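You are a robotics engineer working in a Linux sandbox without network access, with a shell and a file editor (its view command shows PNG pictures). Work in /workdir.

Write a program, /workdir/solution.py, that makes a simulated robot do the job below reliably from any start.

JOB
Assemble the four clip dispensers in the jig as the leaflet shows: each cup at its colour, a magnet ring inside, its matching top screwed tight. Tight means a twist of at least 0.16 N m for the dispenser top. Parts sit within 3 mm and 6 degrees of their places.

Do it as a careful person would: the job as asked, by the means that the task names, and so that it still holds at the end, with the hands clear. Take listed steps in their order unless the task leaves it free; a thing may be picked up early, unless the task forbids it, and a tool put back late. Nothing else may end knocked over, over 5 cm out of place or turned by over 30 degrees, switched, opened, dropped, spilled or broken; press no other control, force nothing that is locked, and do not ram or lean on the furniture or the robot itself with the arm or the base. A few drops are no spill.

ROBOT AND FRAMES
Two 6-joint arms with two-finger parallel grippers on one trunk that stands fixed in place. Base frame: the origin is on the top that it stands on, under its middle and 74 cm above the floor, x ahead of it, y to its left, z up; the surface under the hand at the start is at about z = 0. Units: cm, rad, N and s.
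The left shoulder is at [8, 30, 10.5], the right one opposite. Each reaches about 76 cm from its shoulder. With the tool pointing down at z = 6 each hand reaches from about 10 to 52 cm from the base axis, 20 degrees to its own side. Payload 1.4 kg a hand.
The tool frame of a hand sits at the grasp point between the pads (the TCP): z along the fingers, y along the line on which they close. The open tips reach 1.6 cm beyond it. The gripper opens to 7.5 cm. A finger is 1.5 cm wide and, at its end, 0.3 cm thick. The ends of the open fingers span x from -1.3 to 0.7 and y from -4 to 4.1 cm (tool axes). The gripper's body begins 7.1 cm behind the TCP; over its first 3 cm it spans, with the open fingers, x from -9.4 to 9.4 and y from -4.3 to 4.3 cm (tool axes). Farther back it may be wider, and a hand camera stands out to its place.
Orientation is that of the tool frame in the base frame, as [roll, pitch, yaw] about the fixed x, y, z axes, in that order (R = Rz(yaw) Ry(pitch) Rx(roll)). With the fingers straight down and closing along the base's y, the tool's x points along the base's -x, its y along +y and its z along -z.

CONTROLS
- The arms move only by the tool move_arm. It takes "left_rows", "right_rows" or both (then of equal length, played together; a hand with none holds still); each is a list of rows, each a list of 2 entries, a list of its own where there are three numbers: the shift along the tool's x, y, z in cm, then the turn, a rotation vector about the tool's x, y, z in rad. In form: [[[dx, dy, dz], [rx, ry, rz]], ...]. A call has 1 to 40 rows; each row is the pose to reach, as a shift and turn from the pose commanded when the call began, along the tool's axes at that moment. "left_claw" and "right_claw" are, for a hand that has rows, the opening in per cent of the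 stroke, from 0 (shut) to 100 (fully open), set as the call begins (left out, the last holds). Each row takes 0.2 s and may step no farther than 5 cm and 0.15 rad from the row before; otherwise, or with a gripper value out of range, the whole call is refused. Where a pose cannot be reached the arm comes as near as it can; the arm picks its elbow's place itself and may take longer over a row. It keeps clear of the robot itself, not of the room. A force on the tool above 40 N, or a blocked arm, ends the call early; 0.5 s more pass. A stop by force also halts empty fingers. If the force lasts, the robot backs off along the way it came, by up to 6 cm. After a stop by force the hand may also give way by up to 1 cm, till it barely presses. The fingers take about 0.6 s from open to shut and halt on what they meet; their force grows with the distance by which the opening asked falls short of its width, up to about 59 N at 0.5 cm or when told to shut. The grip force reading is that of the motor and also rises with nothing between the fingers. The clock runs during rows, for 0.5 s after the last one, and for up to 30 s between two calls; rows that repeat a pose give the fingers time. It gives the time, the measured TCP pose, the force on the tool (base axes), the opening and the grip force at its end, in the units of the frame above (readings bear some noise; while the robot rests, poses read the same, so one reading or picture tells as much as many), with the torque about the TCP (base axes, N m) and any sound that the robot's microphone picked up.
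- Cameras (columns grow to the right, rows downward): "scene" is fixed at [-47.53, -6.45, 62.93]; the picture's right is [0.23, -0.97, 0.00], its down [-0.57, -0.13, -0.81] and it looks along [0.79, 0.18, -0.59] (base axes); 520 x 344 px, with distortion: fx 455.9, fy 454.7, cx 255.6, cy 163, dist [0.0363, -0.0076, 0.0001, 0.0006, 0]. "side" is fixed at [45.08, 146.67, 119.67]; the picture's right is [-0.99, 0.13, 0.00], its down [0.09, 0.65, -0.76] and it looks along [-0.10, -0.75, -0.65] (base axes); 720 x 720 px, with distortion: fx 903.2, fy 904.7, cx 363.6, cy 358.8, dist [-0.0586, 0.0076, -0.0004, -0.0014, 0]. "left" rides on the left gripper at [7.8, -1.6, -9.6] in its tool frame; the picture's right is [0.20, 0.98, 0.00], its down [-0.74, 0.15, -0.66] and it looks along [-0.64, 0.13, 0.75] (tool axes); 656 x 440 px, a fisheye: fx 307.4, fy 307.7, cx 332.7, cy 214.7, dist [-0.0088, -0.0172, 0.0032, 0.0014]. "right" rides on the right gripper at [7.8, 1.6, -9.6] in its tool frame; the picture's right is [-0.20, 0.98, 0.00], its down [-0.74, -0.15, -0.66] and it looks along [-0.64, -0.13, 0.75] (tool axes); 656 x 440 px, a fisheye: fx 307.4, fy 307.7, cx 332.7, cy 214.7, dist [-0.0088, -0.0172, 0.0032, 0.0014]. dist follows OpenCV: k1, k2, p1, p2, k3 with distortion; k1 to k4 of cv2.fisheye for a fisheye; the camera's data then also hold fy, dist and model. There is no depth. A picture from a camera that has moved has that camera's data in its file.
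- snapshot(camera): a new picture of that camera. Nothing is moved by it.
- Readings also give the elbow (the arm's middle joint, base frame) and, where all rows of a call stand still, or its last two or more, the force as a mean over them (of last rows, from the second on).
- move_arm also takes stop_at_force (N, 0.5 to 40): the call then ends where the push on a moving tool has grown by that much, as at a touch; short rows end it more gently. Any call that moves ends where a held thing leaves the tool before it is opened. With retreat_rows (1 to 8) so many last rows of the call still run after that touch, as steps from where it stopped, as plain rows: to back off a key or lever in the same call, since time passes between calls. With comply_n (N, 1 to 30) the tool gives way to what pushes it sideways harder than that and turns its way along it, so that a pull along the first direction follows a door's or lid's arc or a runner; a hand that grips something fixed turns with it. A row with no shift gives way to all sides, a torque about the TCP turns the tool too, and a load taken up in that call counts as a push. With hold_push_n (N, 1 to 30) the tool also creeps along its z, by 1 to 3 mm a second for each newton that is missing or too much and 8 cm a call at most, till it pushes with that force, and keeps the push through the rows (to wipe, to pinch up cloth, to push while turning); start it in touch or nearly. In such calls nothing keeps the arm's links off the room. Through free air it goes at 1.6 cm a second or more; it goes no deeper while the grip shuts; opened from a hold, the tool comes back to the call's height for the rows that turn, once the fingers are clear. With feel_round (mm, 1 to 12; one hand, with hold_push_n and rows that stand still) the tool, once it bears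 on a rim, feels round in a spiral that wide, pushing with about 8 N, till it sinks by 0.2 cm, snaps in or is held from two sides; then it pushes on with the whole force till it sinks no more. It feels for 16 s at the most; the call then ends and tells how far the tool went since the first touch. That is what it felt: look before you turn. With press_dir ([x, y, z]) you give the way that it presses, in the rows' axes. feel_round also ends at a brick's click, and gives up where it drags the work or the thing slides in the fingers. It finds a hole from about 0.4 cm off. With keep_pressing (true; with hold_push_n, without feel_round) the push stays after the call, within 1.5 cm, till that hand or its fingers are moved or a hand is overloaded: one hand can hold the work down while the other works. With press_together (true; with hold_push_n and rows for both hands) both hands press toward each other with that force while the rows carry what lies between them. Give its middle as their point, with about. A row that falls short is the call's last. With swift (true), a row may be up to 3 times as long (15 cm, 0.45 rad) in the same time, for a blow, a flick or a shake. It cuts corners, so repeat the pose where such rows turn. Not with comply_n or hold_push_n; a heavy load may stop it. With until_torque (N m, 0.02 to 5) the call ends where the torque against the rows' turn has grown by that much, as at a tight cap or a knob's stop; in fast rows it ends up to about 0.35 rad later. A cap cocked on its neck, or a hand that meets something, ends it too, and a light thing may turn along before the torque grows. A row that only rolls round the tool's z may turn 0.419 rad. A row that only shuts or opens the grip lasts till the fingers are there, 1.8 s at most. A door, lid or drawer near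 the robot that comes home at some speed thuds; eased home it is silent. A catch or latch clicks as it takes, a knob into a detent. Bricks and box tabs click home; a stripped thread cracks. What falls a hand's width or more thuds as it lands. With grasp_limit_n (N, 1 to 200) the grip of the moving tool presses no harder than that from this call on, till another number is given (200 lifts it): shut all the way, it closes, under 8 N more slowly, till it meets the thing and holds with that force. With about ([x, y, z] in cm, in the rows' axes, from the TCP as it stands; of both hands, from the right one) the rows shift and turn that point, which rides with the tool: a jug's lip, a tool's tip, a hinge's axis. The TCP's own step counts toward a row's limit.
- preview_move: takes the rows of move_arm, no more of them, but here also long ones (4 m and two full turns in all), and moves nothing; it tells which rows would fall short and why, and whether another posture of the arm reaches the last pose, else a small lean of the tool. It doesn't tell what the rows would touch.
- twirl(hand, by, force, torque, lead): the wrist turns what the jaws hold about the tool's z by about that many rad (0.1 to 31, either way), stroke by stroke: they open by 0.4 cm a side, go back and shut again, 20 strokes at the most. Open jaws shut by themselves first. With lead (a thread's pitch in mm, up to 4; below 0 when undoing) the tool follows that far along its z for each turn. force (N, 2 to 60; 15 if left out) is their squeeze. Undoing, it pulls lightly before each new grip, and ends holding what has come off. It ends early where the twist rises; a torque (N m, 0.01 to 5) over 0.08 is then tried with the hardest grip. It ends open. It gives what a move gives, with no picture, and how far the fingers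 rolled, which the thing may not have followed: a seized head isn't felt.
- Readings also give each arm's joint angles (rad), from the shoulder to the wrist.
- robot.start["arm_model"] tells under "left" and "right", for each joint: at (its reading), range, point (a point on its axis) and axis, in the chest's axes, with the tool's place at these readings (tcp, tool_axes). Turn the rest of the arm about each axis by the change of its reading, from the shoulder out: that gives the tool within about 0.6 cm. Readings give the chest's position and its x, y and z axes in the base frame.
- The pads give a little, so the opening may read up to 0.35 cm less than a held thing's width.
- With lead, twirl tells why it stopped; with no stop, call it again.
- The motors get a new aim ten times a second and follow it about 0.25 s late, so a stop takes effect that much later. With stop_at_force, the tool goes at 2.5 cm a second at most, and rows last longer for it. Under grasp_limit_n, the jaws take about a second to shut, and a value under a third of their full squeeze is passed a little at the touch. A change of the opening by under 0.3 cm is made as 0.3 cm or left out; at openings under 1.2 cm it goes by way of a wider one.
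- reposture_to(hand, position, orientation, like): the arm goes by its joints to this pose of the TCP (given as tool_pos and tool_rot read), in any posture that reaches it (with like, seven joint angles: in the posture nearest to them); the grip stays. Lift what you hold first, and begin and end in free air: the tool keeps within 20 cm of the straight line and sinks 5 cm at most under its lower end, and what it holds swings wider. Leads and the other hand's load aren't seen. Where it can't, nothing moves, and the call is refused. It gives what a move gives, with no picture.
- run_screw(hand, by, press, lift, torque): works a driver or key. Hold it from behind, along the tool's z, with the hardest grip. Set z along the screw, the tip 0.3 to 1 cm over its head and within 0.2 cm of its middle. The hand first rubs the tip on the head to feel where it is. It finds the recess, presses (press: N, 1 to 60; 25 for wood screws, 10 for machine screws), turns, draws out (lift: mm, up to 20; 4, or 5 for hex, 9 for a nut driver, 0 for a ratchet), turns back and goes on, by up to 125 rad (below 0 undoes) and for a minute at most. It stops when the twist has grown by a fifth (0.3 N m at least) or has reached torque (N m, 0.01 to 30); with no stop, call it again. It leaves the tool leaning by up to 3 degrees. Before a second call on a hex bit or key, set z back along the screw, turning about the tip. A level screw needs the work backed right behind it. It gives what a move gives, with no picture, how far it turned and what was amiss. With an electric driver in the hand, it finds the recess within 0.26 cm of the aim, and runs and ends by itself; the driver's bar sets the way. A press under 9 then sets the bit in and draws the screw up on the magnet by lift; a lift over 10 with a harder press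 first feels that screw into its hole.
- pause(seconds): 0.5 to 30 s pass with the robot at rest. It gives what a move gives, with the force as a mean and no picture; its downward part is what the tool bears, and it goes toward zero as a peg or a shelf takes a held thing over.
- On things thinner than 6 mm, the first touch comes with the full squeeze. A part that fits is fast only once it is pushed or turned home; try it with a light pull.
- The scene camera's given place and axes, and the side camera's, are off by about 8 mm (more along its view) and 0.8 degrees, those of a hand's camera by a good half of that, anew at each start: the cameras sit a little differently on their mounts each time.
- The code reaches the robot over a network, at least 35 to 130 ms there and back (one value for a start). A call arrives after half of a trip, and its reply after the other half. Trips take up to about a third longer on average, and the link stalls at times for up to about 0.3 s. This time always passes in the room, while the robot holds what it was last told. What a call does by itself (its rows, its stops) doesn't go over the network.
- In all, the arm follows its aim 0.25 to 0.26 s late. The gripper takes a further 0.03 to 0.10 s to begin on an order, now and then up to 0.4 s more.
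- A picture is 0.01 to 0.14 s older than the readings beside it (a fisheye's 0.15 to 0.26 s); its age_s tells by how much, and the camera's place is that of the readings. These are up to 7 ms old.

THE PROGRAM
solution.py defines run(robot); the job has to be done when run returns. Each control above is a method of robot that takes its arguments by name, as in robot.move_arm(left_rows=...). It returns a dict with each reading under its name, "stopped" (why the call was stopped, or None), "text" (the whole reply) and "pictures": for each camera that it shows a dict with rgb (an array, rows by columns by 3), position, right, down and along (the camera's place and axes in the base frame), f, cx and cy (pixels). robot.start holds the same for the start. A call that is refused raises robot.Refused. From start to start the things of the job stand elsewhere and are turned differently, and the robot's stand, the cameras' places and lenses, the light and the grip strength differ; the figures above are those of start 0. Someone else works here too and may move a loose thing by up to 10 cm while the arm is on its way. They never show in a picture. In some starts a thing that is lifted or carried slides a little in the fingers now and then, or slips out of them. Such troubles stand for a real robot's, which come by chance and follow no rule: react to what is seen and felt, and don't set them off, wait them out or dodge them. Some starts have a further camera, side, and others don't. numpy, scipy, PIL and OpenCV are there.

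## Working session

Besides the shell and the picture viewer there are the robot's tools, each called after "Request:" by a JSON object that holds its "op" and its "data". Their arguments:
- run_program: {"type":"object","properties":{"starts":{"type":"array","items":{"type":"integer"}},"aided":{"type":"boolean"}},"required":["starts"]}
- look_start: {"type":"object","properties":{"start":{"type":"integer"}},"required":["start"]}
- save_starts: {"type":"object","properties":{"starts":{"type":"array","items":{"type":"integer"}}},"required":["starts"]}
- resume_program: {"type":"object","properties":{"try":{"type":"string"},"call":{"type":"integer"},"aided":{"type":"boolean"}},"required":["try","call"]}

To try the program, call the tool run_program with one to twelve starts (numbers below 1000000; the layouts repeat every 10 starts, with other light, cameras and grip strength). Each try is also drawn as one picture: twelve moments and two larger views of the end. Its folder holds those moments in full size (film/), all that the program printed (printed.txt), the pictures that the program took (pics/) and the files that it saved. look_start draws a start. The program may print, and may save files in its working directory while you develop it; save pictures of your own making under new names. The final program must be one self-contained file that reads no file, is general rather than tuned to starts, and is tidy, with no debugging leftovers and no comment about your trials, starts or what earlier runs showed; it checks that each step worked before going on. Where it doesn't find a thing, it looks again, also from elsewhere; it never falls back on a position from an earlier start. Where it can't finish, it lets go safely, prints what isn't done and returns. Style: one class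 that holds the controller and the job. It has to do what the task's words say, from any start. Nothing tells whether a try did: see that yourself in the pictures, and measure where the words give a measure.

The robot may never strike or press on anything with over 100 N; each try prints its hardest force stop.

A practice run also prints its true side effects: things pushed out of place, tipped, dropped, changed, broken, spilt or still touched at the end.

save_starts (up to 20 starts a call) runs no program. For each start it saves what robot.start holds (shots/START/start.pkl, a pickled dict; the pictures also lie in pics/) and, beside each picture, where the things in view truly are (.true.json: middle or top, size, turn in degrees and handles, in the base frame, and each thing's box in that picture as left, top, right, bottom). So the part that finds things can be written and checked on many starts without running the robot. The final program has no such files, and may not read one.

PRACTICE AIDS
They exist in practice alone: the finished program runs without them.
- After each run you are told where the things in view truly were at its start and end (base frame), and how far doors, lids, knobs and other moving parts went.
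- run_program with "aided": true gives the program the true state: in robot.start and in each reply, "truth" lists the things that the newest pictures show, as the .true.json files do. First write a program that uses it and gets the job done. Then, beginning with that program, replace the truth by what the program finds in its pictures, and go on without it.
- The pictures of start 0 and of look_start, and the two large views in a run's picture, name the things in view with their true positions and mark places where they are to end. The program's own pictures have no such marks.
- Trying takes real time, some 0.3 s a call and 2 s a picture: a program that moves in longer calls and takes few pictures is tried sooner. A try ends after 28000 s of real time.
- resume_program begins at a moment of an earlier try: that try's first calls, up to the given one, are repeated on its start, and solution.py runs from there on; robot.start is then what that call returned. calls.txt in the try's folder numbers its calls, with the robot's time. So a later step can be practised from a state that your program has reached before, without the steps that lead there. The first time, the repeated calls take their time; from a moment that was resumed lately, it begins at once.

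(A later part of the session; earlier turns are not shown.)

Request:
{"op": "run_program", "data": {"starts": [200,201,202,203,204,205,206,207,208,209,211,215]}}

```text
start 200: the program ran to its end; ended at 1021 s after 508 calls; force stops 0; side effects: none; picture: runs/033_start200/film.png
truly, at the start (base frame, cm): dispenser cup middle [54.8, 43.9, 2.9], turned -146.0 degrees; magnet ring middle [33.9, 27.8, 0.5], turned -45.0 degrees; dispenser cup middle [57.8, 16.5, 2.9], turned -124.0 degrees; magnet ring middle [36.9, 21.8, 0.5], turned -67.0 degrees; dispenser cup middle [54.1, 28.0, 2.9], turned -101.0 degrees; magnet ring middle [32.5, 17.2, 0.5], turned -36.0 degrees; dispenser cup middle [51.4, 37.3, 2.9], turned -143.0 degrees; magnet ring middle [26.3, 11.0, 0.5], turned -23.0 degrees; dispenser top middle [9.4, -17.6, 1.0], turned -80.0 degrees; dispenser top middle [15.2, 11.4, 1.0], turned -75.0 degrees; dispenser top middle [13.4, -2.5, 1.0], turned -46.0 degrees; dispenser top middle [19.4, -7.2, 1.0], turned -23.0 degrees; leaflet middle [56.6, -8.8, 13.3], turned -136.0 degrees; postal box lid flap middle [55.8, 58.6, 0.2], turned to 0.0 degrees (shut 90.0, open 0.0); postal box left lid wing middle [69.4, 56.9, 0.2], turned to 0.0 degrees (shut 90.0, open 0.0); postal box lid middle [61.9, 64.7, 0.2], turned to 0.0 degrees (shut 90.0, open 0.0)
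truly, at the end (base frame, cm): dispenser cup middle [46.3, 19.5, 3.8], turned 134.0 degrees; magnet ring middle [46.3, 19.4, 6.8], turned -91.0 degrees; dispenser cup middle [40.0, 13.1, 3.8], turned 134.0 degrees; magnet ring middle [33.5, 6.8, 6.8], turned -100.0 degrees; dispenser cup middle [33.6, 6.7, 3.8], turned -136.0 degrees; magnet ring middle [27.2, 0.4, 6.8], turned -57.0 degrees; dispenser cup middle [27.2, 0.4, 3.8], turned 134.0 degrees; magnet ring middle [39.9, 13.1, 6.8], turned -27.0 degrees; dispenser top middle [46.3, 19.5, 6.7], turned -104.0 degrees; dispenser top middle [40.0, 13.1, 6.7], turned -124.0 degrees; dispenser top middle [33.6, 6.7, 6.7], turned -46.0 degrees; dispenser top middle [27.2, 0.4, 6.7], turned -63.0 degrees; green lead middle [-17.1, -33.6, 0.2]; postal box lid flap middle [55.8, 58.6, 0.2], turned to 0.0 degrees (shut 90.0, open 0.0)
truly, parts that move: postal box lid flap turns from 90 (shut) to 0 (open) degrees: 0 at the start, 0 to 0 on the way, 0 at the end; postal box left lid wing turns from 90 (shut) to 0 (open) degrees: 0 at the start, 0 to 0 on the way, 0 at the end; postal box lid turns from 90 (shut) to 0 (open) degrees: 0 at the start, 0 to 0 on the way, 0 at the end; postal box right lid wing turns from 90 (shut) to 0 (open) degrees: 0 at the start, 0 to 0 on the way, 0 at the end
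All four dispensers are assembled.

start 201: the program ran to its end; ended at 956 s after 503 calls; force stops 0; side effects: none; picture: runs/033_start201/film.png
truly, at the start (base frame, cm): dispenser cup middle [45.2, 40.4, 2.9], turned -113.0 degrees; magnet ring middle [25.8, 29.9, 0.5], turned -57.0 degrees; dispenser cup middle [54.6, 15.8, 2.9], turned -147.0 degrees; magnet ring middle [31.5, 21.4, 0.5], turned -76.0 degrees; dispenser cup middle [64.3, 37.3, 2.9], turned -154.0 degrees; magnet ring middle [28.5, 16.1, 0.5], turned -60.0 degrees; dispenser cup middle [51.7, 28.4, 2.9], turned -124.0 degrees; magnet ring middle [19.4, 3.0, 0.5], turned -23.0 degrees; dispenser top middle [25.3, -17.3, 1.0], turned -12.0 degrees; dispenser top middle [12.4, 0.4, 1.0], turned -32.0 degrees; dispenser top middle [18.8, -5.9, 1.0], turned -69.0 degrees; dispenser top middle [8.1, -9.8, 1.0], turned -39.0 degrees; postal box lid flap middle [55.8, 58.6, 0.2], turned to 0.0 degrees (shut 90.0, open 0.0); leaflet middle [58.0, -4.2, 13.3], turned -139.0 degrees; postal box left lid wing middle [69.4, 56.9, 0.2], turned to 0.0 degrees (shut 90.0, open 0.0); postal box lid middle [61.9, 64.7, 0.2], turned to 0.0 degrees (shut 90.0, open 0.0)
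truly, at the end (base frame, cm): dispenser cup middle [46.3, 19.4, 3.8], turned -136.0 degrees; magnet ring middle [40.0, 13.1, 6.8], turned -104.0 degrees; dispenser cup middle [40.0, 13.1, 3.8], turned -136.0 degrees; magnet ring middle [46.4, 19.4, 6.8], turned -106.0 degrees; dispenser cup middle [33.6, 6.7, 3.8], turned 134.0 degrees; magnet ring middle [33.6, 6.7, 6.8], turned -77.0 degrees; dispenser cup middle [27.2, 0.3, 3.8], turned -135.0 degrees; magnet ring middle [27.2, 0.4, 6.8], turned -24.0 degrees; dispenser top middle [46.3, 19.4, 6.7], turned -21.0 degrees; dispenser top middle [40.0, 13.1, 6.7], turned -65.0 degrees; dispenser top middle [33.6, 6.7, 6.7], turned -95.0 degrees; dispenser top middle [27.2, 0.3, 6.7], turned -48.0 degrees; green lead middle [-17.1, -33.6, 0.2]; postal box lid flap middle [55.8, 58.6, 0.2], turned to 0.0 degrees (shut 90.0, open 0.0)
truly, parts that move: postal box lid flap turns from 90 (shut) to 0 (open) degrees: 0 at the start, 0 to 0 on the way, 0 at the end; postal box left lid wing turns from 90 (shut) to 0 (open) degrees: 0 at the start, 0 to 0 on the way, 0 at the end; postal box lid turns from 90 (shut) to 0 (open) degrees: 0 at the start, 0 to 0 on the way, 0 at the end; postal box right lid wing turns from 90 (shut) to 0 (open) degrees: 0 at the start, 0 to 0 on the way, 0 at the end; postal box back wall turns from 90 (shut) to 0 (open) degrees: -0 at the start, -0 to -0 on the way, -0 at the end; postal box left back ear turns from 90 (shut) to 0 (open) degrees: 0 at the start, 0 to 0 on the way, 0 at the end
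All four dispensers are assembled.

start 202: the program ran to its end; ended at 936 s after 503 calls; force stops 0; side effects: none; picture: runs/033_start202/film.png
truly, at the start (base frame, cm): dispenser cup middle [54.5, 43.5, 2.9], turned -119.0 degrees; magnet ring middle [41.6, 29.3, 0.5], turned -16.0 degrees; dispenser cup middle [54.3, 27.9, 2.9], turned -153.0 degrees; magnet ring middle [33.7, 20.4, 0.5], turned -46.0 degrees; dispenser cup middle [64.4, 27.0, 2.9], turned -149.0 degrees; magnet ring middle [26.2, 16.5, 0.5], turned -32.0 degrees; dispenser cup middle [34.4, 32.7, 2.9], turned -138.0 degrees; magnet ring middle [18.9, 6.9, 0.5], turned -69.0 degrees; dispenser top middle [24.9, -21.7, 1.0], turned -33.0 degrees; dispenser top middle [9.9, 8.8, 1.0], turned -72.0 degrees; dispenser top middle [18.3, -14.1, 1.0], turned -64.0 degrees; dispenser top middle [14.6, -2.7, 1.0], turned -42.0 degrees; leaflet middle [52.7, -0.2, 13.3], turned -128.0 degrees; postal box lid flap middle [55.8, 58.6, 0.2], turned to 0.0 degrees (shut 90.0, open 0.0); postal box left lid wing middle [69.4, 56.9, 0.2], turned to 0.0 degrees (shut 90.0, open 0.0); postal box lid middle [61.9, 64.7, 0.2], turned to 0.0 degrees (shut 90.0, open 0.0)
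truly, at the end (base frame, cm): dispenser cup middle [46.3, 19.4, 3.8], turned -136.0 degrees; magnet ring middle [33.6, 6.7, 6.8], turned -61.0 degrees; dispenser cup middle [39.9, 13.1, 3.8], turned 134.0 degrees; magnet ring middle [39.9, 13.1, 6.8], turned -76.0 degrees; dispenser cup middle [33.6, 6.7, 3.8], turned -136.0 degrees; magnet ring middle [46.2, 19.5, 6.8], turned -46.0 degrees; dispenser cup middle [27.2, 0.3, 3.8], turned 134.0 degrees; magnet ring middle [27.2, 0.4, 6.8], turned -57.0 degrees; dispenser top middle [46.3, 19.4, 6.7], turned -28.0 degrees; dispenser top middle [39.9, 13.1, 6.7], turned -101.0 degrees; dispenser top middle [33.6, 6.7, 6.7], turned -100.0 degrees; dispenser top middle [27.2, 0.3, 6.7], turned -77.0 degrees; green lead middle [-17.1, -33.6, 0.2]; postal box lid flap middle [55.8, 58.6, 0.2], turned to 0.0 degrees (shut 90.0, open 0.0); leaflet middle [52.7, -0.2, 13.3], turned -128.0 degrees
truly, parts that move: postal box lid flap turns from 90 (shut) to 0 (open) degrees: 0 at the start, 0 to 0 on the way, 0 at the end; postal box left lid wing turns from 90 (shut) to 0 (open) degrees: 0 at the start, 0 to 0 on the way, 0 at the end; postal box lid turns from 90 (shut) to 0 (open) degrees: 0 at the start, 0 to 0 on the way, 0 at the end; postal box right lid wing turns from 90 (shut) to 0 (open) degrees: 0 at the start, 0 to 0 on the way, 0 at the end
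All four dispensers are assembled.

start 203: the program ran to its end; ended at 1086 s after 575 calls; force stops 0; side effects: none; picture: runs/033_start203/film.png
truly, at the start (base frame, cm): dispenser cup middle [57.1, 43.9, 2.9], turned -147.0 degrees; magnet ring middle [23.4, 24.2, 0.5], turned -9.0 degrees; dispenser cup middle [55.1, 29.5, 2.9], turned -155.0 degrees; magnet ring middle [32.1, 20.1, 0.5], turned -46.0 degrees; dispenser cup middle [70.8, 22.8, 2.9], turned -121.0 degrees; magnet ring middle [35.5, 24.3, 0.5], turned -55.0 degrees; dispenser cup middle [37.9, 40.1, 2.9], turned -98.0 degrees; magnet ring middle [17.9, 2.3, 0.5], turned -52.0 degrees; dispenser top middle [26.5, -18.8, 1.0], turned -8.0 degrees; dispenser top middle [6.6, 9.3, 1.0], turned -64.0 degrees; dispenser top middle [17.0, -12.4, 1.0], turned -70.0 degrees; dispenser top middle [9.7, -17.1, 1.0], turned -54.0 degrees; leaflet middle [53.7, -2.9, 13.3], turned -154.0 degrees; postal box lid flap middle [55.8, 58.6, 0.2], turned to 0.0 degrees (shut 90.0, open 0.0); postal box left lid wing middle [69.4, 56.9, 0.2], turned to 0.0 degrees (shut 90.0, open 0.0); postal box lid middle [61.9, 64.7, 0.2], turned to 0.0 degrees (shut 90.0, open 0.0)
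truly, at the end (base frame, cm): dispenser cup middle [46.3, 19.4, 3.8], turned 134.0 degrees; magnet ring middle [27.2, 0.3, 6.8], turned -71.0 degrees; dispenser cup middle [39.9, 13.1, 3.8], turned 134.0 degrees; magnet ring middle [40.0, 13.1, 6.8], turned -88.0 degrees; dispenser cup middle [33.6, 6.7, 3.8], turned -136.0 degrees; magnet ring middle [33.6, 6.7, 6.8], turned -96.0 degrees; dispenser cup middle [27.2, 0.3, 3.8], turned -136.0 degrees; magnet ring middle [46.3, 19.5, 6.8], turned -33.0 degrees; dispenser top middle [46.3, 19.4, 6.7], turned -12.0 degrees; dispenser top middle [39.9, 13.1, 6.7], turned -28.0 degrees; dispenser top middle [33.6, 6.7, 6.7], turned -105.0 degrees; dispenser top middle [27.2, 0.3, 6.7], turned -50.0 degrees; green lead middle [-17.1, -33.6, 0.2]; postal box lid flap middle [55.8, 58.6, 0.2], turned to 0.0 degrees (shut 90.0, open 0.0)
truly, parts that move: postal box lid flap turns from 90 (shut) to 0 (open) degrees: 0 at the start, 0 to 0 on the way, 0 at the end; postal box left lid wing turns from 90 (shut) to 0 (open) degrees: 0 at the start, 0 to 0 on the way, 0 at the end; postal box lid turns from 90 (shut) to 0 (open) degrees: 0 at the start, 0 to 0 on the way, 0 at the end; postal box right lid wing turns from 90 (shut) to 0 (open) degrees: 0 at the start, 0 to 0 on the way, 0 at the end; postal box left back ear turns from 90 (shut) to 0 (open) degrees: 0 at the start, 0 to 0 on the way, 0 at the end
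All four dispensers are assembled.

start 204: the program ran to its end; ended at 930 s after 471 calls; force stops 0; side effects: none; picture: runs/033_start204/film.png
truly, at the start (base frame, cm): dispenser cup middle [46.1, 43.6, 2.9], turned -113.0 degrees; magnet ring middle [42.2, 30.4, 0.5], turned -35.0 degrees; dispenser cup middle [58.7, 19.9, 2.9], turned -152.0 degrees; magnet ring middle [35.9, 26.2, 0.5], turned -16.0 degrees; dispenser cup middle [53.9, 27.7, 2.9], turned -130.0 degrees; magnet ring middle [30.2, 18.5, 0.5], turned -31.0 degrees; dispenser cup middle [48.9, 33.8, 2.9], turned -117.0 degrees; magnet ring middle [23.7, 10.2, 0.5], turned -13.0 degrees; dispenser top middle [16.8, -21.4, 1.0], turned -32.0 degrees; dispenser top middle [10.5, 1.9, 1.0], turned -56.0 degrees; dispenser top middle [33.0, -10.8, 1.0], turned -53.0 degrees; dispenser top middle [17.1, -2.5, 1.0], turned -77.0 degrees; leaflet middle [63.8, 1.6, 13.3], turned -137.0 degrees; postal box lid flap middle [55.8, 58.6, 0.2], turned to 0.0 degrees (shut 90.0, open 0.0); postal box left lid wing middle [69.4, 56.9, 0.2], turned to 0.0 degrees (shut 90.0, open 0.0); postal box lid middle [61.9, 64.7, 0.2], turned to 0.0 degrees (shut 90.0, open 0.0)
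truly, at the end (base frame, cm): dispenser cup middle [46.3, 19.4, 3.8], turned -136.0 degrees; magnet ring middle [40.0, 13.1, 6.8], turned -75.0 degrees; dispenser cup middle [40.0, 13.1, 3.8], turned -136.0 degrees; magnet ring middle [46.2, 19.4, 6.8], turned -58.0 degrees; dispenser cup middle [33.6, 6.7, 3.8], turned -136.0 degrees; magnet ring middle [33.7, 6.7, 6.8], turned -54.0 degrees; dispenser cup middle [27.2, 0.3, 3.8], turned -136.0 degrees; magnet ring middle [27.2, 0.3, 6.8], turned -12.0 degrees; dispenser top middle [46.3, 19.4, 6.7], turned 1.0 degrees; dispenser top middle [40.0, 13.1, 6.7], turned -86.0 degrees; dispenser top middle [33.6, 6.7, 6.7], turned -153.0 degrees; dispenser top middle [27.2, 0.3, 6.7], turned -73.0 degrees; green lead middle [-17.1, -33.6, 0.2]; postal box lid flap middle [55.8, 58.6, 0.2], turned to 0.0 degrees (shut 90.0, open 0.0)
truly, parts that move: postal box lid flap turns from 90 (shut) to 0 (open) degrees: 0 at the start, 0 to 0 on the way, 0 at the end; postal box left lid wing turns from 90 (shut) to 0 (open) degrees: 0 at the start, 0 to 0 on the way, 0 at the end; postal box lid turns from 90 (shut) to 0 (open) degrees: 0 at the start, 0 to 0 on the way, 0 at the end; postal box right lid wing turns from 90 (shut) to 0 (open) degrees: 0 at the start, 0 to 0 on the way, 0 at the end
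All four dispensers are assembled.

start 205: the program ran to its end; ended at 901 s after 460 calls; force stops 0; side effects: none; picture: runs/033_start205/film.png
truly, at the start (base frame, cm): dispenser cup middle [56.4, 41.5, 2.9], turned -175.0 degrees; magnet ring middle [42.7, 30.2, 0.5], turned -19.0 degrees; dispenser cup middle [61.6, 25.2, 2.9], turned -133.0 degrees; magnet ring middle [28.8, 20.3, 0.5], turned -70.0 degrees; dispenser cup middle [53.2, 26.8, 2.9], turned -155.0 degrees; magnet ring middle [34.9, 24.5, 0.5], turned -66.0 degrees; dispenser cup middle [49.2, 33.2, 2.9], turned -133.0 degrees; magnet ring middle [26.5, 11.0, 0.5], turned -16.0 degrees; dispenser top middle [27.7, -18.3, 1.0], turned -40.0 degrees; dispenser top middle [12.4, 8.4, 1.0], turned -56.0 degrees; dispenser top middle [22.1, -7.6, 1.0], turned -20.0 degrees; dispenser top middle [10.4, -6.3, 1.0], turned -58.0 degrees; leaflet middle [53.1, -3.4, 13.3], turned -131.0 degrees; postal box lid flap middle [55.8, 58.6, 0.2], turned to 0.0 degrees (shut 90.0, open 0.0); postal box left lid wing middle [69.4, 56.9, 0.2], turned to 0.0 degrees (shut 90.0, open 0.0); postal box lid middle [61.9, 64.7, 0.2], turned to 0.0 degrees (shut 90.0, open 0.0)
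truly, at the end (base frame, cm): dispenser cup middle [46.3, 19.4, 3.8], turned 134.0 degrees; magnet ring middle [33.6, 6.7, 6.8], turned -66.0 degrees; dispenser cup middle [39.9, 13.1, 3.8], turned -136.0 degrees; magnet ring middle [46.3, 19.4, 6.8], turned -91.0 degrees; dispenser cup middle [33.6, 6.7, 3.8], turned 134.0 degrees; magnet ring middle [40.0, 13.0, 6.8], turned -103.0 degrees; dispenser cup middle [27.2, 0.3, 3.8], turned -136.0 degrees; magnet ring middle [27.2, 0.4, 6.8], turned -18.0 degrees; dispenser top middle [46.3, 19.4, 6.7], turned -71.0 degrees; dispenser top middle [39.9, 13.1, 6.7], turned -94.0 degrees; dispenser top middle [33.6, 6.7, 6.7], turned -19.0 degrees; dispenser top middle [27.2, 0.3, 6.7], turned -86.0 degrees; green lead middle [-17.1, -33.6, 0.2]; postal box lid flap middle [55.8, 58.6, 0.2], turned to 0.0 degrees (shut 90.0, open 0.0)
truly, parts that move: postal box lid flap turns from 90 (shut) to 0 (open) degrees: 0 at the start, 0 to 0 on the way, 0 at the end; postal box left lid wing turns from 90 (shut) to 0 (open) degrees: 0 at the start, 0 to 0 on the way, 0 at the end; postal box lid turns from 90 (shut) to 0 (open) degrees: 0 at the start, 0 to 0 on the way, 0 at the end; postal box right lid wing turns from 90 (shut) to 0 (open) degrees: 0 at the start, 0 to 0 on the way, 0 at the end; postal box left back ear turns from 90 (shut) to 0 (open) degrees: 0 at the start, 0 to 0 on the way, 0 at the end
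All four dispensers are assembled.

start 206: the program ran to its end; ended at 1033 s after 544 calls; force stops 0; side effects: none; picture: runs/033_start206/film.png
truly, at the start (base frame, cm): dispenser cup middle [57.5, 40.1, 2.9], turned -176.0 degrees; magnet ring middle [38.2, 25.1, 0.5], turned -13.0 degrees; dispenser cup middle [54.8, 28.1, 2.9], turned -170.0 degrees; magnet ring middle [31.1, 16.9, 0.5], turned -45.0 degrees; dispenser cup middle [65.3, 32.5, 2.9], turned -132.0 degrees; magnet ring middle [29.0, 22.8, 0.5], turned -59.0 degrees; dispenser cup middle [39.3, 35.0, 2.9], turned -117.0 degrees; magnet ring middle [20.3, 8.3, 0.5], turned -11.0 degrees; dispenser top middle [20.4, -25.8, 1.0], turned -77.0 degrees; dispenser top middle [15.6, 2.4, 1.0], turned -13.0 degrees; dispenser top middle [29.2, -9.0, 1.0], turned -60.0 degrees; dispenser top middle [6.5, 9.5, 1.0], turned -34.0 degrees; leaflet middle [60.9, 2.2, 13.3], turned -149.0 degrees; postal box lid flap middle [55.8, 58.6, 0.2], turned to 0.0 degrees (shut 90.0, open 0.0); postal box left lid wing middle [69.4, 56.9, 0.2], turned to 0.0 degrees (shut 90.0, open 0.0); postal box lid middle [61.9, 64.7, 0.2], turned to 0.0 degrees (shut 90.0, open 0.0)
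truly, at the end (base frame, cm): dispenser cup middle [46.3, 19.5, 3.8], turned 134.0 degrees; magnet ring middle [40.0, 13.1, 6.8], turned -53.0 degrees; dispenser cup middle [40.0, 13.1, 3.8], turned 134.0 degrees; magnet ring middle [46.3, 19.5, 6.8], turned -66.0 degrees; dispenser cup middle [33.6, 6.7, 3.8], turned 134.0 degrees; magnet ring middle [33.6, 6.7, 6.8], turned -91.0 degrees; dispenser cup middle [27.2, 0.4, 3.8], turned -136.0 degrees; magnet ring middle [27.2, 0.4, 6.8], turned -1.0 degrees; dispenser top middle [46.3, 19.5, 6.7], turned -36.0 degrees; dispenser top middle [40.0, 13.1, 6.7], turned -63.0 degrees; dispenser top middle [33.6, 6.7, 6.7], turned -119.0 degrees; dispenser top middle [27.2, 0.4, 6.7], turned -102.0 degrees; postal box lid flap middle [55.8, 58.6, 0.2], turned to 0.0 degrees (shut 90.0, open 0.0)
truly, parts that move: postal box lid flap turns from 90 (shut) to 0 (open) degrees: 0 at the start, 0 to 0 on the way, 0 at the end; postal box left lid wing turns from 90 (shut) to 0 (open) degrees: 0 at the start, 0 to 0 on the way, 0 at the end; postal box lid turns from 90 (shut) to 0 (open) degrees: 0 at the start, 0 to 0 on the way, 0 at the end; postal box right lid wing turns from 90 (shut) to 0 (open) degrees: 0 at the start, 0 to 0 on the way, 0 at the end; postal box left back ear turns from 90 (shut) to 0 (open) degrees: 0 at the start, 0 to 0 on the way, 0 at the end
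All four dispensers are assembled.

start 207: the program ran to its end; ended at 1048 s after 544 calls; force stops 0; side effects: none; picture: runs/033_start207/film.png
truly, at the start (base frame, cm): dispenser cup middle [41.1, 41.1, 2.9], turned 179.0 degrees; magnet ring middle [34.4, 26.5, 0.5], turned -51.0 degrees; dispenser cup middle [54.1, 27.1, 2.9], turned -164.0 degrees; magnet ring middle [34.9, 19.6, 0.5], turned -54.0 degrees; dispenser cup middle [65.4, 34.3, 2.9], turned -99.0 degrees; magnet ring middle [26.9, 15.3, 0.5], turned -23.0 degrees; dispenser cup middle [45.5, 32.7, 2.9], turned -166.0 degrees; magnet ring middle [17.7, 19.3, 0.5], turned -64.0 degrees; dispenser top middle [15.8, -17.8, 1.0], turned -21.0 degrees; dispenser top middle [13.3, 2.8, 1.0], turned -16.0 degrees; dispenser top middle [30.2, -8.8, 1.0], turned -62.0 degrees; dispenser top middle [9.1, -10.3, 1.0], turned -41.0 degrees; leaflet middle [55.9, -5.7, 13.3], turned -140.0 degrees; postal box lid flap middle [55.8, 58.6, 0.2], turned to 0.0 degrees (shut 90.0, open 0.0); postal box left lid wing middle [69.4, 56.9, 0.2], turned to 0.0 degrees (shut 90.0, open 0.0); postal box lid middle [61.9, 64.7, 0.2], turned to 0.0 degrees (shut 90.0, open 0.0)
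truly, at the end (base frame, cm): dispenser cup middle [46.3, 19.5, 3.8], turned 134.0 degrees; magnet ring middle [40.0, 13.1, 6.8], turned -90.0 degrees; dispenser cup middle [40.0, 13.1, 3.8], turned 134.0 degrees; magnet ring middle [33.5, 6.8, 6.8], turned -79.0 degrees; dispenser cup middle [33.6, 6.7, 3.8], turned -136.0 degrees; magnet ring middle [46.3, 19.4, 6.8], turned -38.0 degrees; dispenser cup middle [27.2, 0.3, 3.8], turned 134.0 degrees; magnet ring middle [27.2, 0.4, 6.8], turned -102.0 degrees; dispenser top middle [46.3, 19.5, 6.7], turned -14.0 degrees; dispenser top middle [40.0, 13.1, 6.7], turned -53.0 degrees; dispenser top middle [33.6, 6.7, 6.7], turned -130.0 degrees; dispenser top middle [27.2, 0.3, 6.7], turned -51.0 degrees; green lead middle [-17.1, -33.6, 0.2]; postal box lid flap middle [55.8, 58.6, 0.2], turned to 0.0 degrees (shut 90.0, open 0.0)
truly, parts that move: postal box lid flap turns from 90 (shut) to 0 (open) degrees: 0 at the start, 0 to 0 on the way, 0 at the end; postal box left lid wing turns from 90 (shut) to 0 (open) degrees: 0 at the start, 0 to 0 on the way, 0 at the end; postal box lid turns from 90 (shut) to 0 (open) degrees: 0 at the start, 0 to 0 on the way, 0 at the end; postal box right lid wing turns from 90 (shut) to 0 (open) degrees: 0 at the start, 0 to 0 on the way, 0 at the end; postal box left back ear turns from 90 (shut) to 0 (open) degrees: 0 at the start, 0 to 0 on the way, 0 at the end
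All four dispensers are assembled.

start 208: the program ran to its end; ended at 960 s after 512 calls; force stops 0; side effects: none; picture: runs/033_start208/film.png
truly, at the start (base frame, cm): dispenser cup middle [47.6, 46.6, 2.9], turned -141.0 degrees; magnet ring middle [43.5, 28.1, 0.5], turned -46.0 degrees; dispenser cup middle [56.9, 27.4, 2.9], turned -166.0 degrees; magnet ring middle [30.9, 16.5, 0.5], turned -40.0 degrees; dispenser cup middle [65.1, 36.9, 2.9], turned -159.0 degrees; magnet ring middle [25.9, 12.8, 0.5], turned -56.0 degrees; dispenser cup middle [41.4, 34.9, 2.9], turned -106.0 degrees; magnet ring middle [17.9, 14.1, 0.5], turned -14.0 degrees; dispenser top middle [10.1, -17.7, 1.0], turned -55.0 degrees; dispenser top middle [7.5, 9.6, 1.0], turned -40.0 degrees; dispenser top middle [16.7, 0.8, 1.0], turned -25.0 degrees; dispenser top middle [7.8, -6.8, 1.0], turned -42.0 degrees; postal box lid flap middle [55.8, 58.6, 0.2], turned to 0.0 degrees (shut 90.0, open 0.0); leaflet middle [56.1, -3.6, 13.3], turned -122.0 degrees; postal box left lid wing middle [69.4, 56.9, 0.2], turned to 0.0 degrees (shut 90.0, open 0.0); postal box lid middle [61.9, 64.7, 0.2], turned to 0.0 degrees (shut 90.0, open 0.0)
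truly, at the end (base frame, cm): dispenser cup middle [46.3, 19.4, 3.8], turned 134.0 degrees; magnet ring middle [27.2, 0.4, 6.8], turned -61.0 degrees; dispenser cup middle [39.9, 13.1, 3.8], turned 135.0 degrees; magnet ring middle [39.9, 13.1, 6.8], turned -57.0 degrees; dispenser cup middle [33.6, 6.7, 3.8], turned 134.0 degrees; magnet ring middle [33.6, 6.6, 6.8], turned -63.0 degrees; dispenser cup middle [27.2, 0.3, 3.8], turned -135.0 degrees; magnet ring middle [46.3, 19.4, 6.8], turned -8.0 degrees; dispenser top middle [46.3, 19.4, 6.7], turned -51.0 degrees; dispenser top middle [39.9, 13.1, 6.7], turned -95.0 degrees; dispenser top middle [33.6, 6.7, 6.7], turned -80.0 degrees; dispenser top middle [27.2, 0.3, 6.7], turned -154.0 degrees; postal box lid flap middle [55.8, 58.6, 0.2], turned to 0.0 degrees (shut 90.0, open 0.0); green lead middle [-17.1, -33.6, 0.2]
truly, parts that move: postal box lid flap turns from 90 (shut) to 0 (open) degrees: 0 at the start, 0 to 0 on the way, 0 at the end; postal box left lid wing turns from 90 (shut) to 0 (open) degrees: 0 at the start, 0 to 0 on the way, 0 at the end; postal box lid turns from 90 (shut) to 0 (open) degrees: 0 at the start, 0 to 0 on the way, 0 at the end; postal box right lid wing turns from 90 (shut) to 0 (open) degrees: 0 at the start, 0 to 0 on the way, 0 at the end; postal box left back ear turns from 90 (shut) to 0 (open) degrees: 0 at the start, 0 to 0 on the way, 0 at the end
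All four dispensers are assembled.

start 209: the program ran to its end; ended at 1058 s after 786 calls; force stops 0; side effects: none; picture: runs/033_start209/film.png
truly, at the start (base frame, cm): dispenser cup middle [42.6, 40.8, 2.9], turned 178.0 degrees; magnet ring middle [41.4, 24.5, 0.5], turned -24.0 degrees; dispenser cup middle [56.3, 24.0, 2.9], turned -120.0 degrees; magnet ring middle [24.5, 21.6, 0.5], turned -34.0 degrees; dispenser cup middle [62.8, 36.4, 2.9], turned -150.0 degrees; magnet ring middle [24.0, 13.7, 0.5], turned -68.0 degrees; dispenser cup middle [49.2, 32.0, 2.9], turned -144.0 degrees; magnet ring middle [19.4, 6.6, 0.5], turned -66.0 degrees; dispenser top middle [17.8, -22.4, 1.0], turned -25.0 degrees; dispenser top middle [13.9, 15.5, 1.0], turned -38.0 degrees; dispenser top middle [22.0, -8.5, 1.0], turned -52.0 degrees; dispenser top middle [10.6, -6.3, 1.0], turned -47.0 degrees; leaflet middle [52.7, -0.5, 13.3], turned -136.0 degrees; postal box lid flap middle [55.8, 58.6, 0.2], turned to 0.0 degrees (shut 90.0, open 0.0); postal box left lid wing middle [69.4, 56.9, 0.2], turned to 0.0 degrees (shut 90.0, open 0.0); postal box lid middle [61.9, 64.7, 0.2], turned to 0.0 degrees (shut 90.0, open 0.0)
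truly, at the end (base frame, cm): dispenser cup middle [46.3, 19.4, 3.8], turned 135.0 degrees; magnet ring middle [41.4, 24.5, 0.5], turned -24.0 degrees; dispenser cup middle [40.0, 13.1, 3.8], turned -136.0 degrees; magnet ring middle [31.1, 21.1, 0.5], turned -34.0 degrees; dispenser cup middle [33.6, 6.8, 3.8], turned 135.0 degrees; magnet ring middle [46.3, 19.4, 6.8], turned -60.0 degrees; dispenser cup middle [27.2, 0.3, 3.8], turned 135.0 degrees; magnet ring middle [19.4, 6.6, 0.5], turned -66.0 degrees; dispenser top middle [17.8, -22.4, 1.0], turned -25.0 degrees; dispenser top middle [13.9, 15.5, 1.0], turned -38.0 degrees; dispenser top middle [22.0, -8.5, 1.0], turned -52.0 degrees; dispenser top middle [10.6, -6.3, 1.0], turned -47.0 degrees; green lead middle [-17.1, -33.6, 0.2]; postal box lid flap middle [55.8, 58.6, 0.2], turned to 0.0 degrees (shut 90.0, open 0.0); leaflet middle [52.7, -0.5, 13.3], turned -136.0 degrees
truly, parts that move: postal box lid flap turns from 90 (shut) to 0 (open) degrees: 0 at the start, 0 to 0 on the way, 0 at the end; postal box left lid wing turns from 90 (shut) to 0 (open) degrees: 0 at the start, 0 to 0 on the way, 0 at the end; postal box lid turns from 90 (shut) to 0 (open) degrees: 0 at the start, 0 to 0 on the way, 0 at the end; postal box right lid wing turns from 90 (shut) to 0 (open) degrees: 0 at the start, 0 to 0 on the way, 0 at the end; postal box left back ear turns from 90 (shut) to 0 (open) degrees: 0 at the start, 0 to 0 on the way, 0 at the end
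Stopped because the ring rests on the cup's rim. Not done: the blue dispenser's ring, the green dispenser's ring, the yellow dispenser's ring, the red dispenser's top, the blue dispenser's top, the green dispenser's top, the yellow dispenser's top

start 211: the program ran to its end; ended at 981 s after 511 calls; force stops 0; side effects: none; picture: runs/033_start211/film.png
truly, at the start (base frame, cm): dispenser cup middle [45.2, 40.4, 2.9], turned -113.0 degrees; magnet ring middle [25.8, 29.9, 0.5], turned -57.0 degrees; dispenser cup middle [54.6, 15.8, 2.9], turned -147.0 degrees; magnet ring middle [31.5, 21.4, 0.5], turned -76.0 degrees; dispenser cup middle [64.3, 37.3, 2.9], turned -154.0 degrees; magnet ring middle [28.5, 16.1, 0.5], turned -60.0 degrees; dispenser cup middle [51.7, 28.4, 2.9], turned -124.0 degrees; magnet ring middle [19.4, 3.0, 0.5], turned -23.0 degrees; dispenser top middle [25.3, -17.3, 1.0], turned -12.0 degrees; dispenser top middle [12.4, 0.4, 1.0], turned -32.0 degrees; dispenser top middle [18.8, -5.9, 1.0], turned -69.0 degrees; dispenser top middle [8.1, -9.8, 1.0], turned -39.0 degrees; postal box lid flap middle [55.8, 58.6, 0.2], turned to 0.0 degrees (shut 90.0, open 0.0); leaflet middle [58.0, -4.2, 13.3], turned -139.0 degrees; postal box left lid wing middle [69.4, 56.9, 0.2], turned to 0.0 degrees (shut 90.0, open 0.0); postal box lid middle [61.9, 64.7, 0.2], turned to 0.0 degrees (shut 90.0, open 0.0)
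truly, at the end (base frame, cm): dispenser cup middle [46.3, 19.5, 3.8], turned -135.0 degrees; magnet ring middle [27.2, 0.3, 6.8], turned -120.0 degrees; dispenser cup middle [40.0, 13.1, 3.8], turned 136.0 degrees; magnet ring middle [46.3, 19.4, 6.8], turned -107.0 degrees; dispenser cup middle [33.6, 6.7, 3.8], turned 134.0 degrees; magnet ring middle [40.0, 13.1, 6.8], turned -73.0 degrees; dispenser cup middle [27.2, 0.4, 3.8], turned -135.0 degrees; magnet ring middle [33.6, 6.7, 6.8], turned -21.0 degrees; dispenser top middle [46.3, 19.5, 6.7], turned -20.0 degrees; dispenser top middle [40.0, 13.1, 6.7], turned -63.0 degrees; dispenser top middle [33.6, 6.7, 6.7], turned -94.0 degrees; dispenser top middle [27.2, 0.4, 6.7], turned -47.0 degrees; green lead middle [-17.1, -33.6, 0.2]; postal box lid flap middle [55.8, 58.6, 0.2], turned to 0.0 degrees (shut 90.0, open 0.0)
truly, parts that move: postal box lid flap turns from 90 (shut) to 0 (open) degrees: 0 at the start, 0 to 0 on the way, 0 at the end; postal box left lid wing turns from 90 (shut) to 0 (open) degrees: 0 at the start, 0 to 0 on the way, 0 at the end; postal box lid turns from 90 (shut) to 0 (open) degrees: 0 at the start, 0 to 0 on the way, 0 at the end; postal box right lid wing turns from 90 (shut) to 0 (open) degrees: 0 at the start, 0 to 0 on the way, 0 at the end; postal box left back ear turns from 90 (shut) to 0 (open) degrees: 0 at the start, 0 to 0 on the way, 0 at the end
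All four dispensers are assembled.

start 215: the program ran to its end; ended at 901 s after 468 calls; force stops 0; side effects: none; picture: runs/033_start215/film.png
truly, at the start (base frame, cm): dispenser cup middle [56.4, 41.5, 2.9], turned -175.0 degrees; magnet ring middle [42.7, 30.2, 0.5], turned -19.0 degrees; dispenser cup middle [61.6, 25.2, 2.9], turned -133.0 degrees; magnet ring middle [28.8, 20.3, 0.5], turned -70.0 degrees; dispenser cup middle [53.2, 26.8, 2.9], turned -155.0 degrees; magnet ring middle [34.9, 24.5, 0.5], turned -66.0 degrees; dispenser cup middle [49.2, 33.2, 2.9], turned -133.0 degrees; magnet ring middle [26.5, 11.0, 0.5], turned -16.0 degrees; dispenser top middle [27.7, -18.3, 1.0], turned -40.0 degrees; dispenser top middle [12.4, 8.4, 1.0], turned -56.0 degrees; dispenser top middle [22.1, -7.6, 1.0], turned -20.0 degrees; dispenser top middle [10.4, -6.3, 1.0], turned -58.0 degrees; leaflet middle [53.1, -3.4, 13.3], turned -131.0 degrees; postal box lid flap middle [55.8, 58.6, 0.2], turned to 0.0 degrees (shut 90.0, open 0.0); postal box lid middle [61.9, 64.7, 0.2], turned to 0.0 degrees (shut 90.0, open 0.0)
truly, at the end (base frame, cm): dispenser cup middle [46.3, 19.5, 3.8], turned 134.0 degrees; magnet ring middle [33.5, 6.7, 6.8], turned -63.0 degrees; dispenser cup middle [40.0, 13.1, 3.8], turned -136.0 degrees; magnet ring middle [39.9, 13.1, 6.8], turned -93.0 degrees; dispenser cup middle [33.6, 6.7, 3.8], turned 134.0 degrees; magnet ring middle [46.3, 19.4, 6.8], turned -103.0 degrees; dispenser cup middle [27.2, 0.3, 3.8], turned -135.0 degrees; magnet ring middle [27.2, 0.4, 6.8], turned -19.0 degrees; dispenser top middle [46.3, 19.5, 6.7], turned -48.0 degrees; dispenser top middle [40.0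, 13.1, 6.7], turned -94.0 degrees; dispenser top middle [33.6, 6.7, 6.7], turned -19.0 degrees; dispenser top middle [27.2, 0.3, 6.7], turned -85.0 degrees; green lead middle [-17.1, -33.6, 0.2]; postal box lid flap middle [55.8, 58.6, 0.2], turned to 0.0 degrees (shut 90.0, open 0.0)
truly, parts that move: postal box lid flap turns from 90 (shut) to 0 (open) degrees: 0 at the start, 0 to 0 on the way, 0 at the end; postal box lid turns from 90 (shut) to 0 (open) degrees: 0 at the start, 0 to 0 on the way, 0 at the end; postal box left lid wing turns from 90 (shut) to 0 (open) degrees: 0 at the start, 0 to 0 on the way, 0 at the end; postal box right lid wing turns from 90 (shut) to 0 (open) degrees: 0 at the start, 0 to 0 on the way, 0 at the end; postal box back wall turns from 90 (shut) to 0 (open) degrees: -0 at the start, -0 to -0 on the way, -0 at the end; postal box left back ear turns from 90 (shut) to 0 (open) degrees: 0 at the start, 0 to 0 on the way, 0 at the end
All four dispensers are assembled.
```

View /workdir/runs/033_start209/film.png

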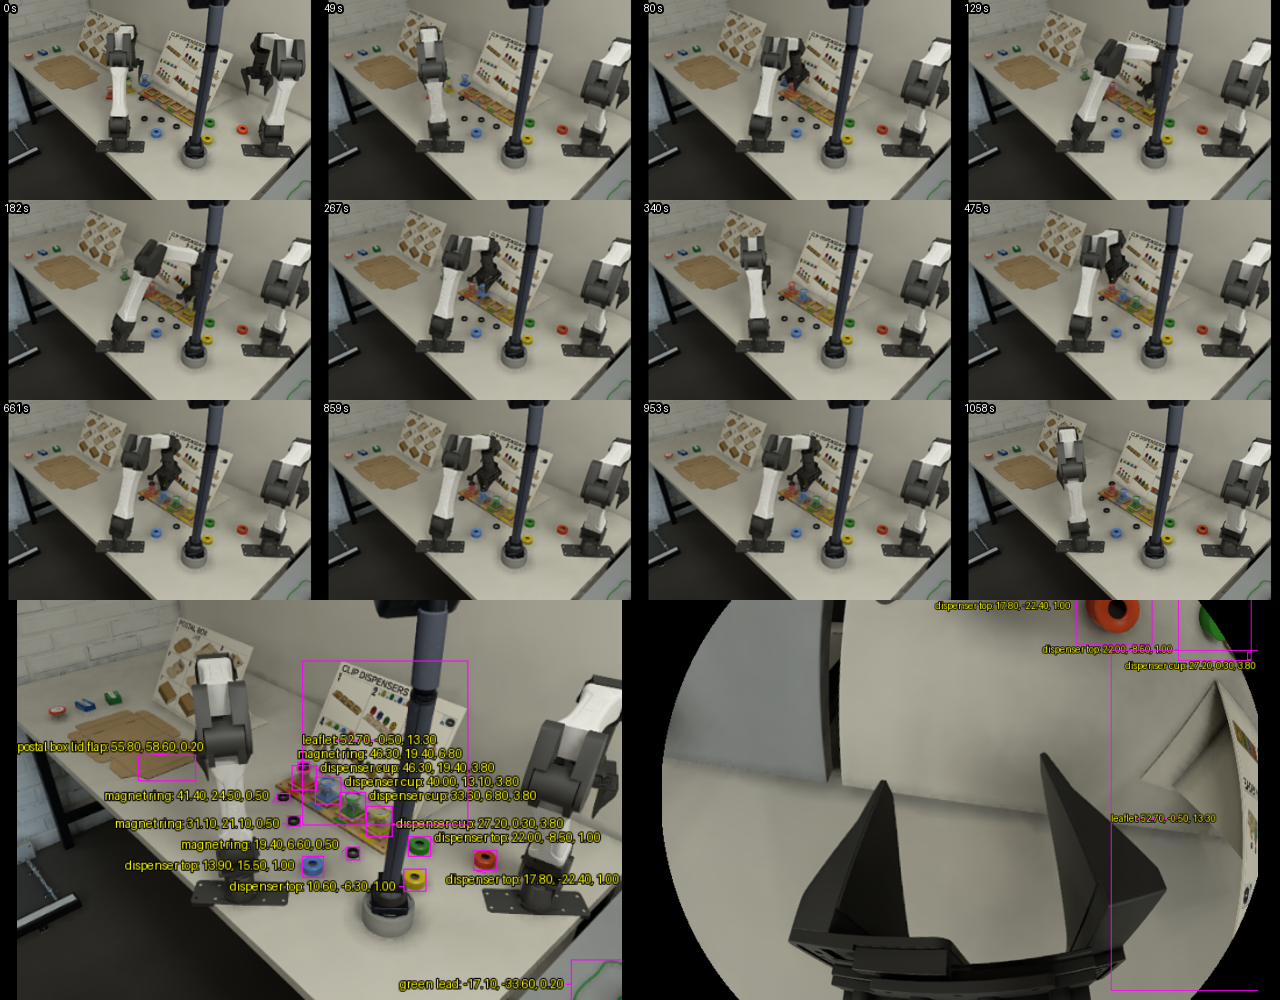

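```bash
cd /workdir; ls runs/033_start209 runs/033_start209/pics | head -30; ls runs/033_start209/pics | wc -l; sed -n 100,260p runs/033_start209/calls.txt | awk '{printf "%s | ", $0} END {print ""}' | cut -c1-6000; cat mk; cat src/dev.py src/full.py
```

```text
runs/033_start209:
calls.txt
film
film.png
pics
printed.txt
solution.py

runs/033_start209/pics:
000_left.json
000_left.png
000_right.json
000_right.png
000_scene.json
000_scene.png
000_side.json
000_side.png
004_left.json
004_left.png
007_left.json
007_left.png
009_left.json
009_left.png
012_left.json
012_left.png
018_right.json
018_right.png
020_right.json
020_right.png
023_right.json
660
100 167.8 s snapshot | 101 170.1 s move_arm | 102 170.2 s snapshot | 103 173.3 s move_arm | 104 173.4 s snapshot | 105 174.3 s reposture_to | 106 176.5 s move_arm | 107 177.3 s reposture_to | 108 177.4 s snapshot | 109 180.0 s move_arm | 110 180.1 s snapshot | 111 182.4 s move_arm | 112 182.5 s snapshot | 113 185.6 s move_arm | 114 185.7 s snapshot | 115 186.6 s reposture_to | 116 188.8 s move_arm | 117 189.6 s reposture_to | 118 189.7 s snapshot | 119 192.3 s move_arm | 120 192.4 s snapshot | 121 194.7 s move_arm | 122 194.8 s snapshot | 123 197.9 s move_arm | 124 198.0 s snapshot | 125 198.9 s reposture_to | 126 201.1 s move_arm | 127 201.9 s reposture_to | 128 202.0 s snapshot | 129 204.7 s move_arm | 130 204.8 s snapshot | 131 207.4 s move_arm | 132 207.4 s snapshot | 133 210.5 s move_arm | 134 210.6 s snapshot | 135 211.7 s move_arm | 136 214.1 s move_arm | 137 214.2 s snapshot | 138 221.3 s move_arm | 139 221.4 s snapshot | 140 224.3 s move_arm | 141 224.4 s snapshot | 142 227.1 s move_arm | 143 227.2 s snapshot | 144 229.1 s move_arm | 145 231.3 s move_arm | 146 231.4 s snapshot | 147 236.9 s move_arm | 148 237.0 s snapshot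 | 149 239.6 s move_arm | 150 240.5 s move_arm | 151 242.9 s move_arm | 152 243.0 s snapshot | 153 245.4 s move_arm | 154 245.5 s snapshot | 155 248.5 s move_arm | 156 248.6 s snapshot | 157 251.1 s move_arm | 158 251.2 s snapshot | 159 253.3 s move_arm | 160 255.4 s move_arm | 161 255.5 s snapshot | 162 260.7 s move_arm | 163 260.8 s snapshot | 164 267.2 s move_arm | 165 267.2 s snapshot | 166 269.6 s move_arm | 167 269.7 s snapshot | 168 271.2 s move_arm | 169 271.3 s snapshot | 170 272.8 s move_arm | 171 272.9 s snapshot | 172 276.0 s move_arm | 173 276.0 s snapshot | 174 277.1 s move_arm | 175 279.5 s move_arm | 176 279.6 s snapshot | 177 288.6 s move_arm | 178 293.4 s move_arm | 179 293.5 s snapshot | 180 296.3 s move_arm | 181 296.4 s snapshot | 182 298.7 s move_arm | 183 298.7 s snapshot | 184 299.6 s reposture_to | 185 300.4 s move_arm | 186 302.8 s move_arm | 187 303.6 s reposture_to | 188 303.7 s snapshot | 189 307.0 s move_arm | 190 307.1 s snapshot | 191 309.9 s move_arm | 192 310.0 s snapshot | 193 310.9 s reposture_to | 194 311.7 s move_arm | 195 314.1 s move_arm | 196 314.9 s reposture_to | 197 315.1 s snapshot | 198 318.5 s move_arm | 199 318.6 s snapshot | 200 321.6 s move_arm | 201 321.7 s snapshot | 202 323.2 s move_arm | 203 323.3 s snapshot | 204 325.8 s move_arm | 205 325.8 s snapshot | 206 327.5 s move_arm | 207 329.7 s move_arm | 208 329.8 s snapshot | 209 336.4 s move_arm | 210 336.5 s snapshot | 211 339.4 s move_arm | 212 340.4 s move_arm | 213 342.8 s move_arm | 214 342.9 s snapshot | 215 350.5 s move_arm | 216 350.6 s snapshot | 217 353.4 s move_arm | 218 353.5 s snapshot | 219 356.0 s move_arm | 220 356.1 s snapshot | 221 357.8 s move_arm | 222 360.0 s move_arm | 223 360.1 s snapshot | 224 364.4 s move_arm | 225 364.5 s snapshot | 226 368.0 s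 move_arm | 227 368.1 s snapshot | 228 373.3 s move_arm | 229 373.4 s snapshot | 230 375.9 s move_arm | 231 376.1 s snapshot | 232 377.6 s move_arm | 233 377.7 s snapshot | 234 381.0 s move_arm | 235 381.1 s snapshot | 236 382.3 s move_arm | 237 384.6 s move_arm | 238 384.7 s snapshot | 239 390.7 s move_arm | 240 390.8 s snapshot | 241 393.5 s move_arm | 242 393.6 s snapshot | 243 396.1 s move_arm | 244 396.2 s snapshot | 245 397.9 s move_arm | 246 400.1 s move_arm | 247 400.2 s snapshot | 248 404.4 s move_arm | 249 404.4 s snapshot | 250 411.0 s move_arm | 251 411.1 s snapshot | 252 413.6 s move_arm | 253 413.7 s snapshot | 254 415.1 s move_arm | 255 415.2 s snapshot | 256 417.9 s move_arm | 257 418.0 s snapshot | 258 418.9 s reposture_to | 259 421.1 s move_arm | 260 421.9 s reposture_to | 
#!/bin/bash
cd /workdir/src; cat a_head.py b_ctrl.py c_job.py dev.py $1.py > ../solution.py; python3 -m py_compile ../solution.py

import pickle, time, traceback
from scipy.spatial.distance import cdist
np.set_printoptions(suppress=True, linewidth=250, precision=2)
deg=np.degrees; DEG=np.array([1,1,1,57.3,57.3,57.3]); REC=[None]; TR=[]
def trace(*a):
    r=REC[0]; line=' '.join([str(r.n if r else '')]+[f'{x:.2f}' if isinstance(x,(float,np.floating)) else str(x) for x in a])
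    TR.append(line)
    if r is None: print(line)
class Recorder:
    def __init__(s, robot):
        s._r=robot; s.start=robot.start; s.Refused=robot.Refused; s.log=[('start',{},dict(robot.start))]; s.n=0; s.truth=robot.start.get('truth'); REC[0]=s; s.states={}; TR.clear()
    def __getattr__(s, name):
        def call(**kw):
            t0=time.time(); r=getattr(s._r,name)(**kw); s.n+=1; d=dict(r); d['real']=time.time()-t0
            if name=='preview_move': trace('  preview',r['text'][:60])
            if d.get('pictures'): d['pictures']={k:{**p,'rgb':cv2.imencode('.jpg',p['rgb'],[cv2.IMWRITE_JPEG_QUALITY,95,cv2.IMWRITE_JPEG_SAMPLING_FACTOR,cv2.IMWRITE_JPEG_SAMPLING_FACTOR_444])[1]} for k,p in d['pictures'].items()}
            s.log.append((name,kw,d))
            if name=='snapshot': s.truth=r.get('truth')
            return r
        return call
    def mark(s,job):
        s.states[s.n]=pickle.dumps({k:v for k,v in vars(job).items() if k not in ('robot','setbacks')}); trace('MARK')
    def save(s):
        pickle.dump(s.log,open('log.pkl','wb')); pickle.dump(s.states,open('states.pkl','wb')); open('trace.txt','w').write('\n'.join(TR)+'\n')
def restored(rec,run,n):
    j=DispenserJob.__new__(DispenserJob); vars(j).update(pickle.loads(pickle.load(open(f'/workdir/runs/{run}/states.pkl','rb'))[n])); j.robot=rec; j.setbacks=(Trouble,rec.Refused,ValueError); rec.n=n
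    rec.log[0]=('start',{'n0':n},pickle.load(open(f'/workdir/runs/{run}/log.pkl','rb'))[0][2]); rec.start=rec.log[0][2]
    return fresh(j)
def fresh(j):
    if hasattr(j.jig.outline,'faces'): return j
    j.jig.outline=jig_outline(j.order)
    for p in j.loose+[h.held for h in (j.left,j.right) if h.held]: p.outline=part_outline(p.kind,p.tint); p.trust=0.8
    for (k,s),p in j.placed.items(): p.trust=0.8; p.outline={'cup':band_outline(p.tint) if ('ring',s) in j.placed else neck_outline(p.tint),'ring':eye_outline(30),'top':part_outline('top',p.tint)}[k]
    for h in (j.left,j.right): h.trusted=h.skew
    j.tried=[]
    return j
def tr(rec,*names):
    if rec.truth: trace('   TRUTH',[(t['name'].split()[-1],t['centre'],t.get('yaw'),t.get('tilt')) for t in rec.truth if 'centre' in t and any(n in t['name'] for n in names) and t['centre'][2]>3.2])
def vs_truth(j,frame,kind):
    r=REC[0]
    if r is None or not r.truth: return ''
    T=upright(36.77,9.89,0,np.radians(45))@inv(j.jig.pose); c=carried(T@frame,(0,0,{'cup':2.9,'ring':.5,'top':1.0}[kind]))
    t=min((t for t in r.truth if kind in t['name']),key=lambda t:norm(c-t['centre']),default=None)
    return '' if t is None else f"true-est {np.array(t['centre'])-c} tilt {t['tilt']}"
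def mark(j):
    r=REC[0]
    if r is not None and hasattr(r,'mark'):
        r.mark(j); trace('t',j.reply['t'])
        if r.truth: trace('   TRUTH',' '.join(f"{t['name'].split()[-1][0]}{t['centre']}/{t.get('tilt')}".replace(' ','') for t in r.truth if 'centre' in t and any(n in t['name'] for n in ('dispenser cup','magnet ring','dispenser top')) and (t['centre'][2]>3.2 or t.get('tilt',0)>3)))
def run(robot):
    rec=Recorder(robot); t0=time.time(); j=DispenserJob(rec)
    try:
        j.run()
    except Exception:
        trace(traceback.format_exc()[-700:]); print(traceback.format_exc()[-300:])
    finally:
        trace('real',time.time()-t0,'cpu',time.process_time(),'sim',j.reply['t']); rec.save()
```

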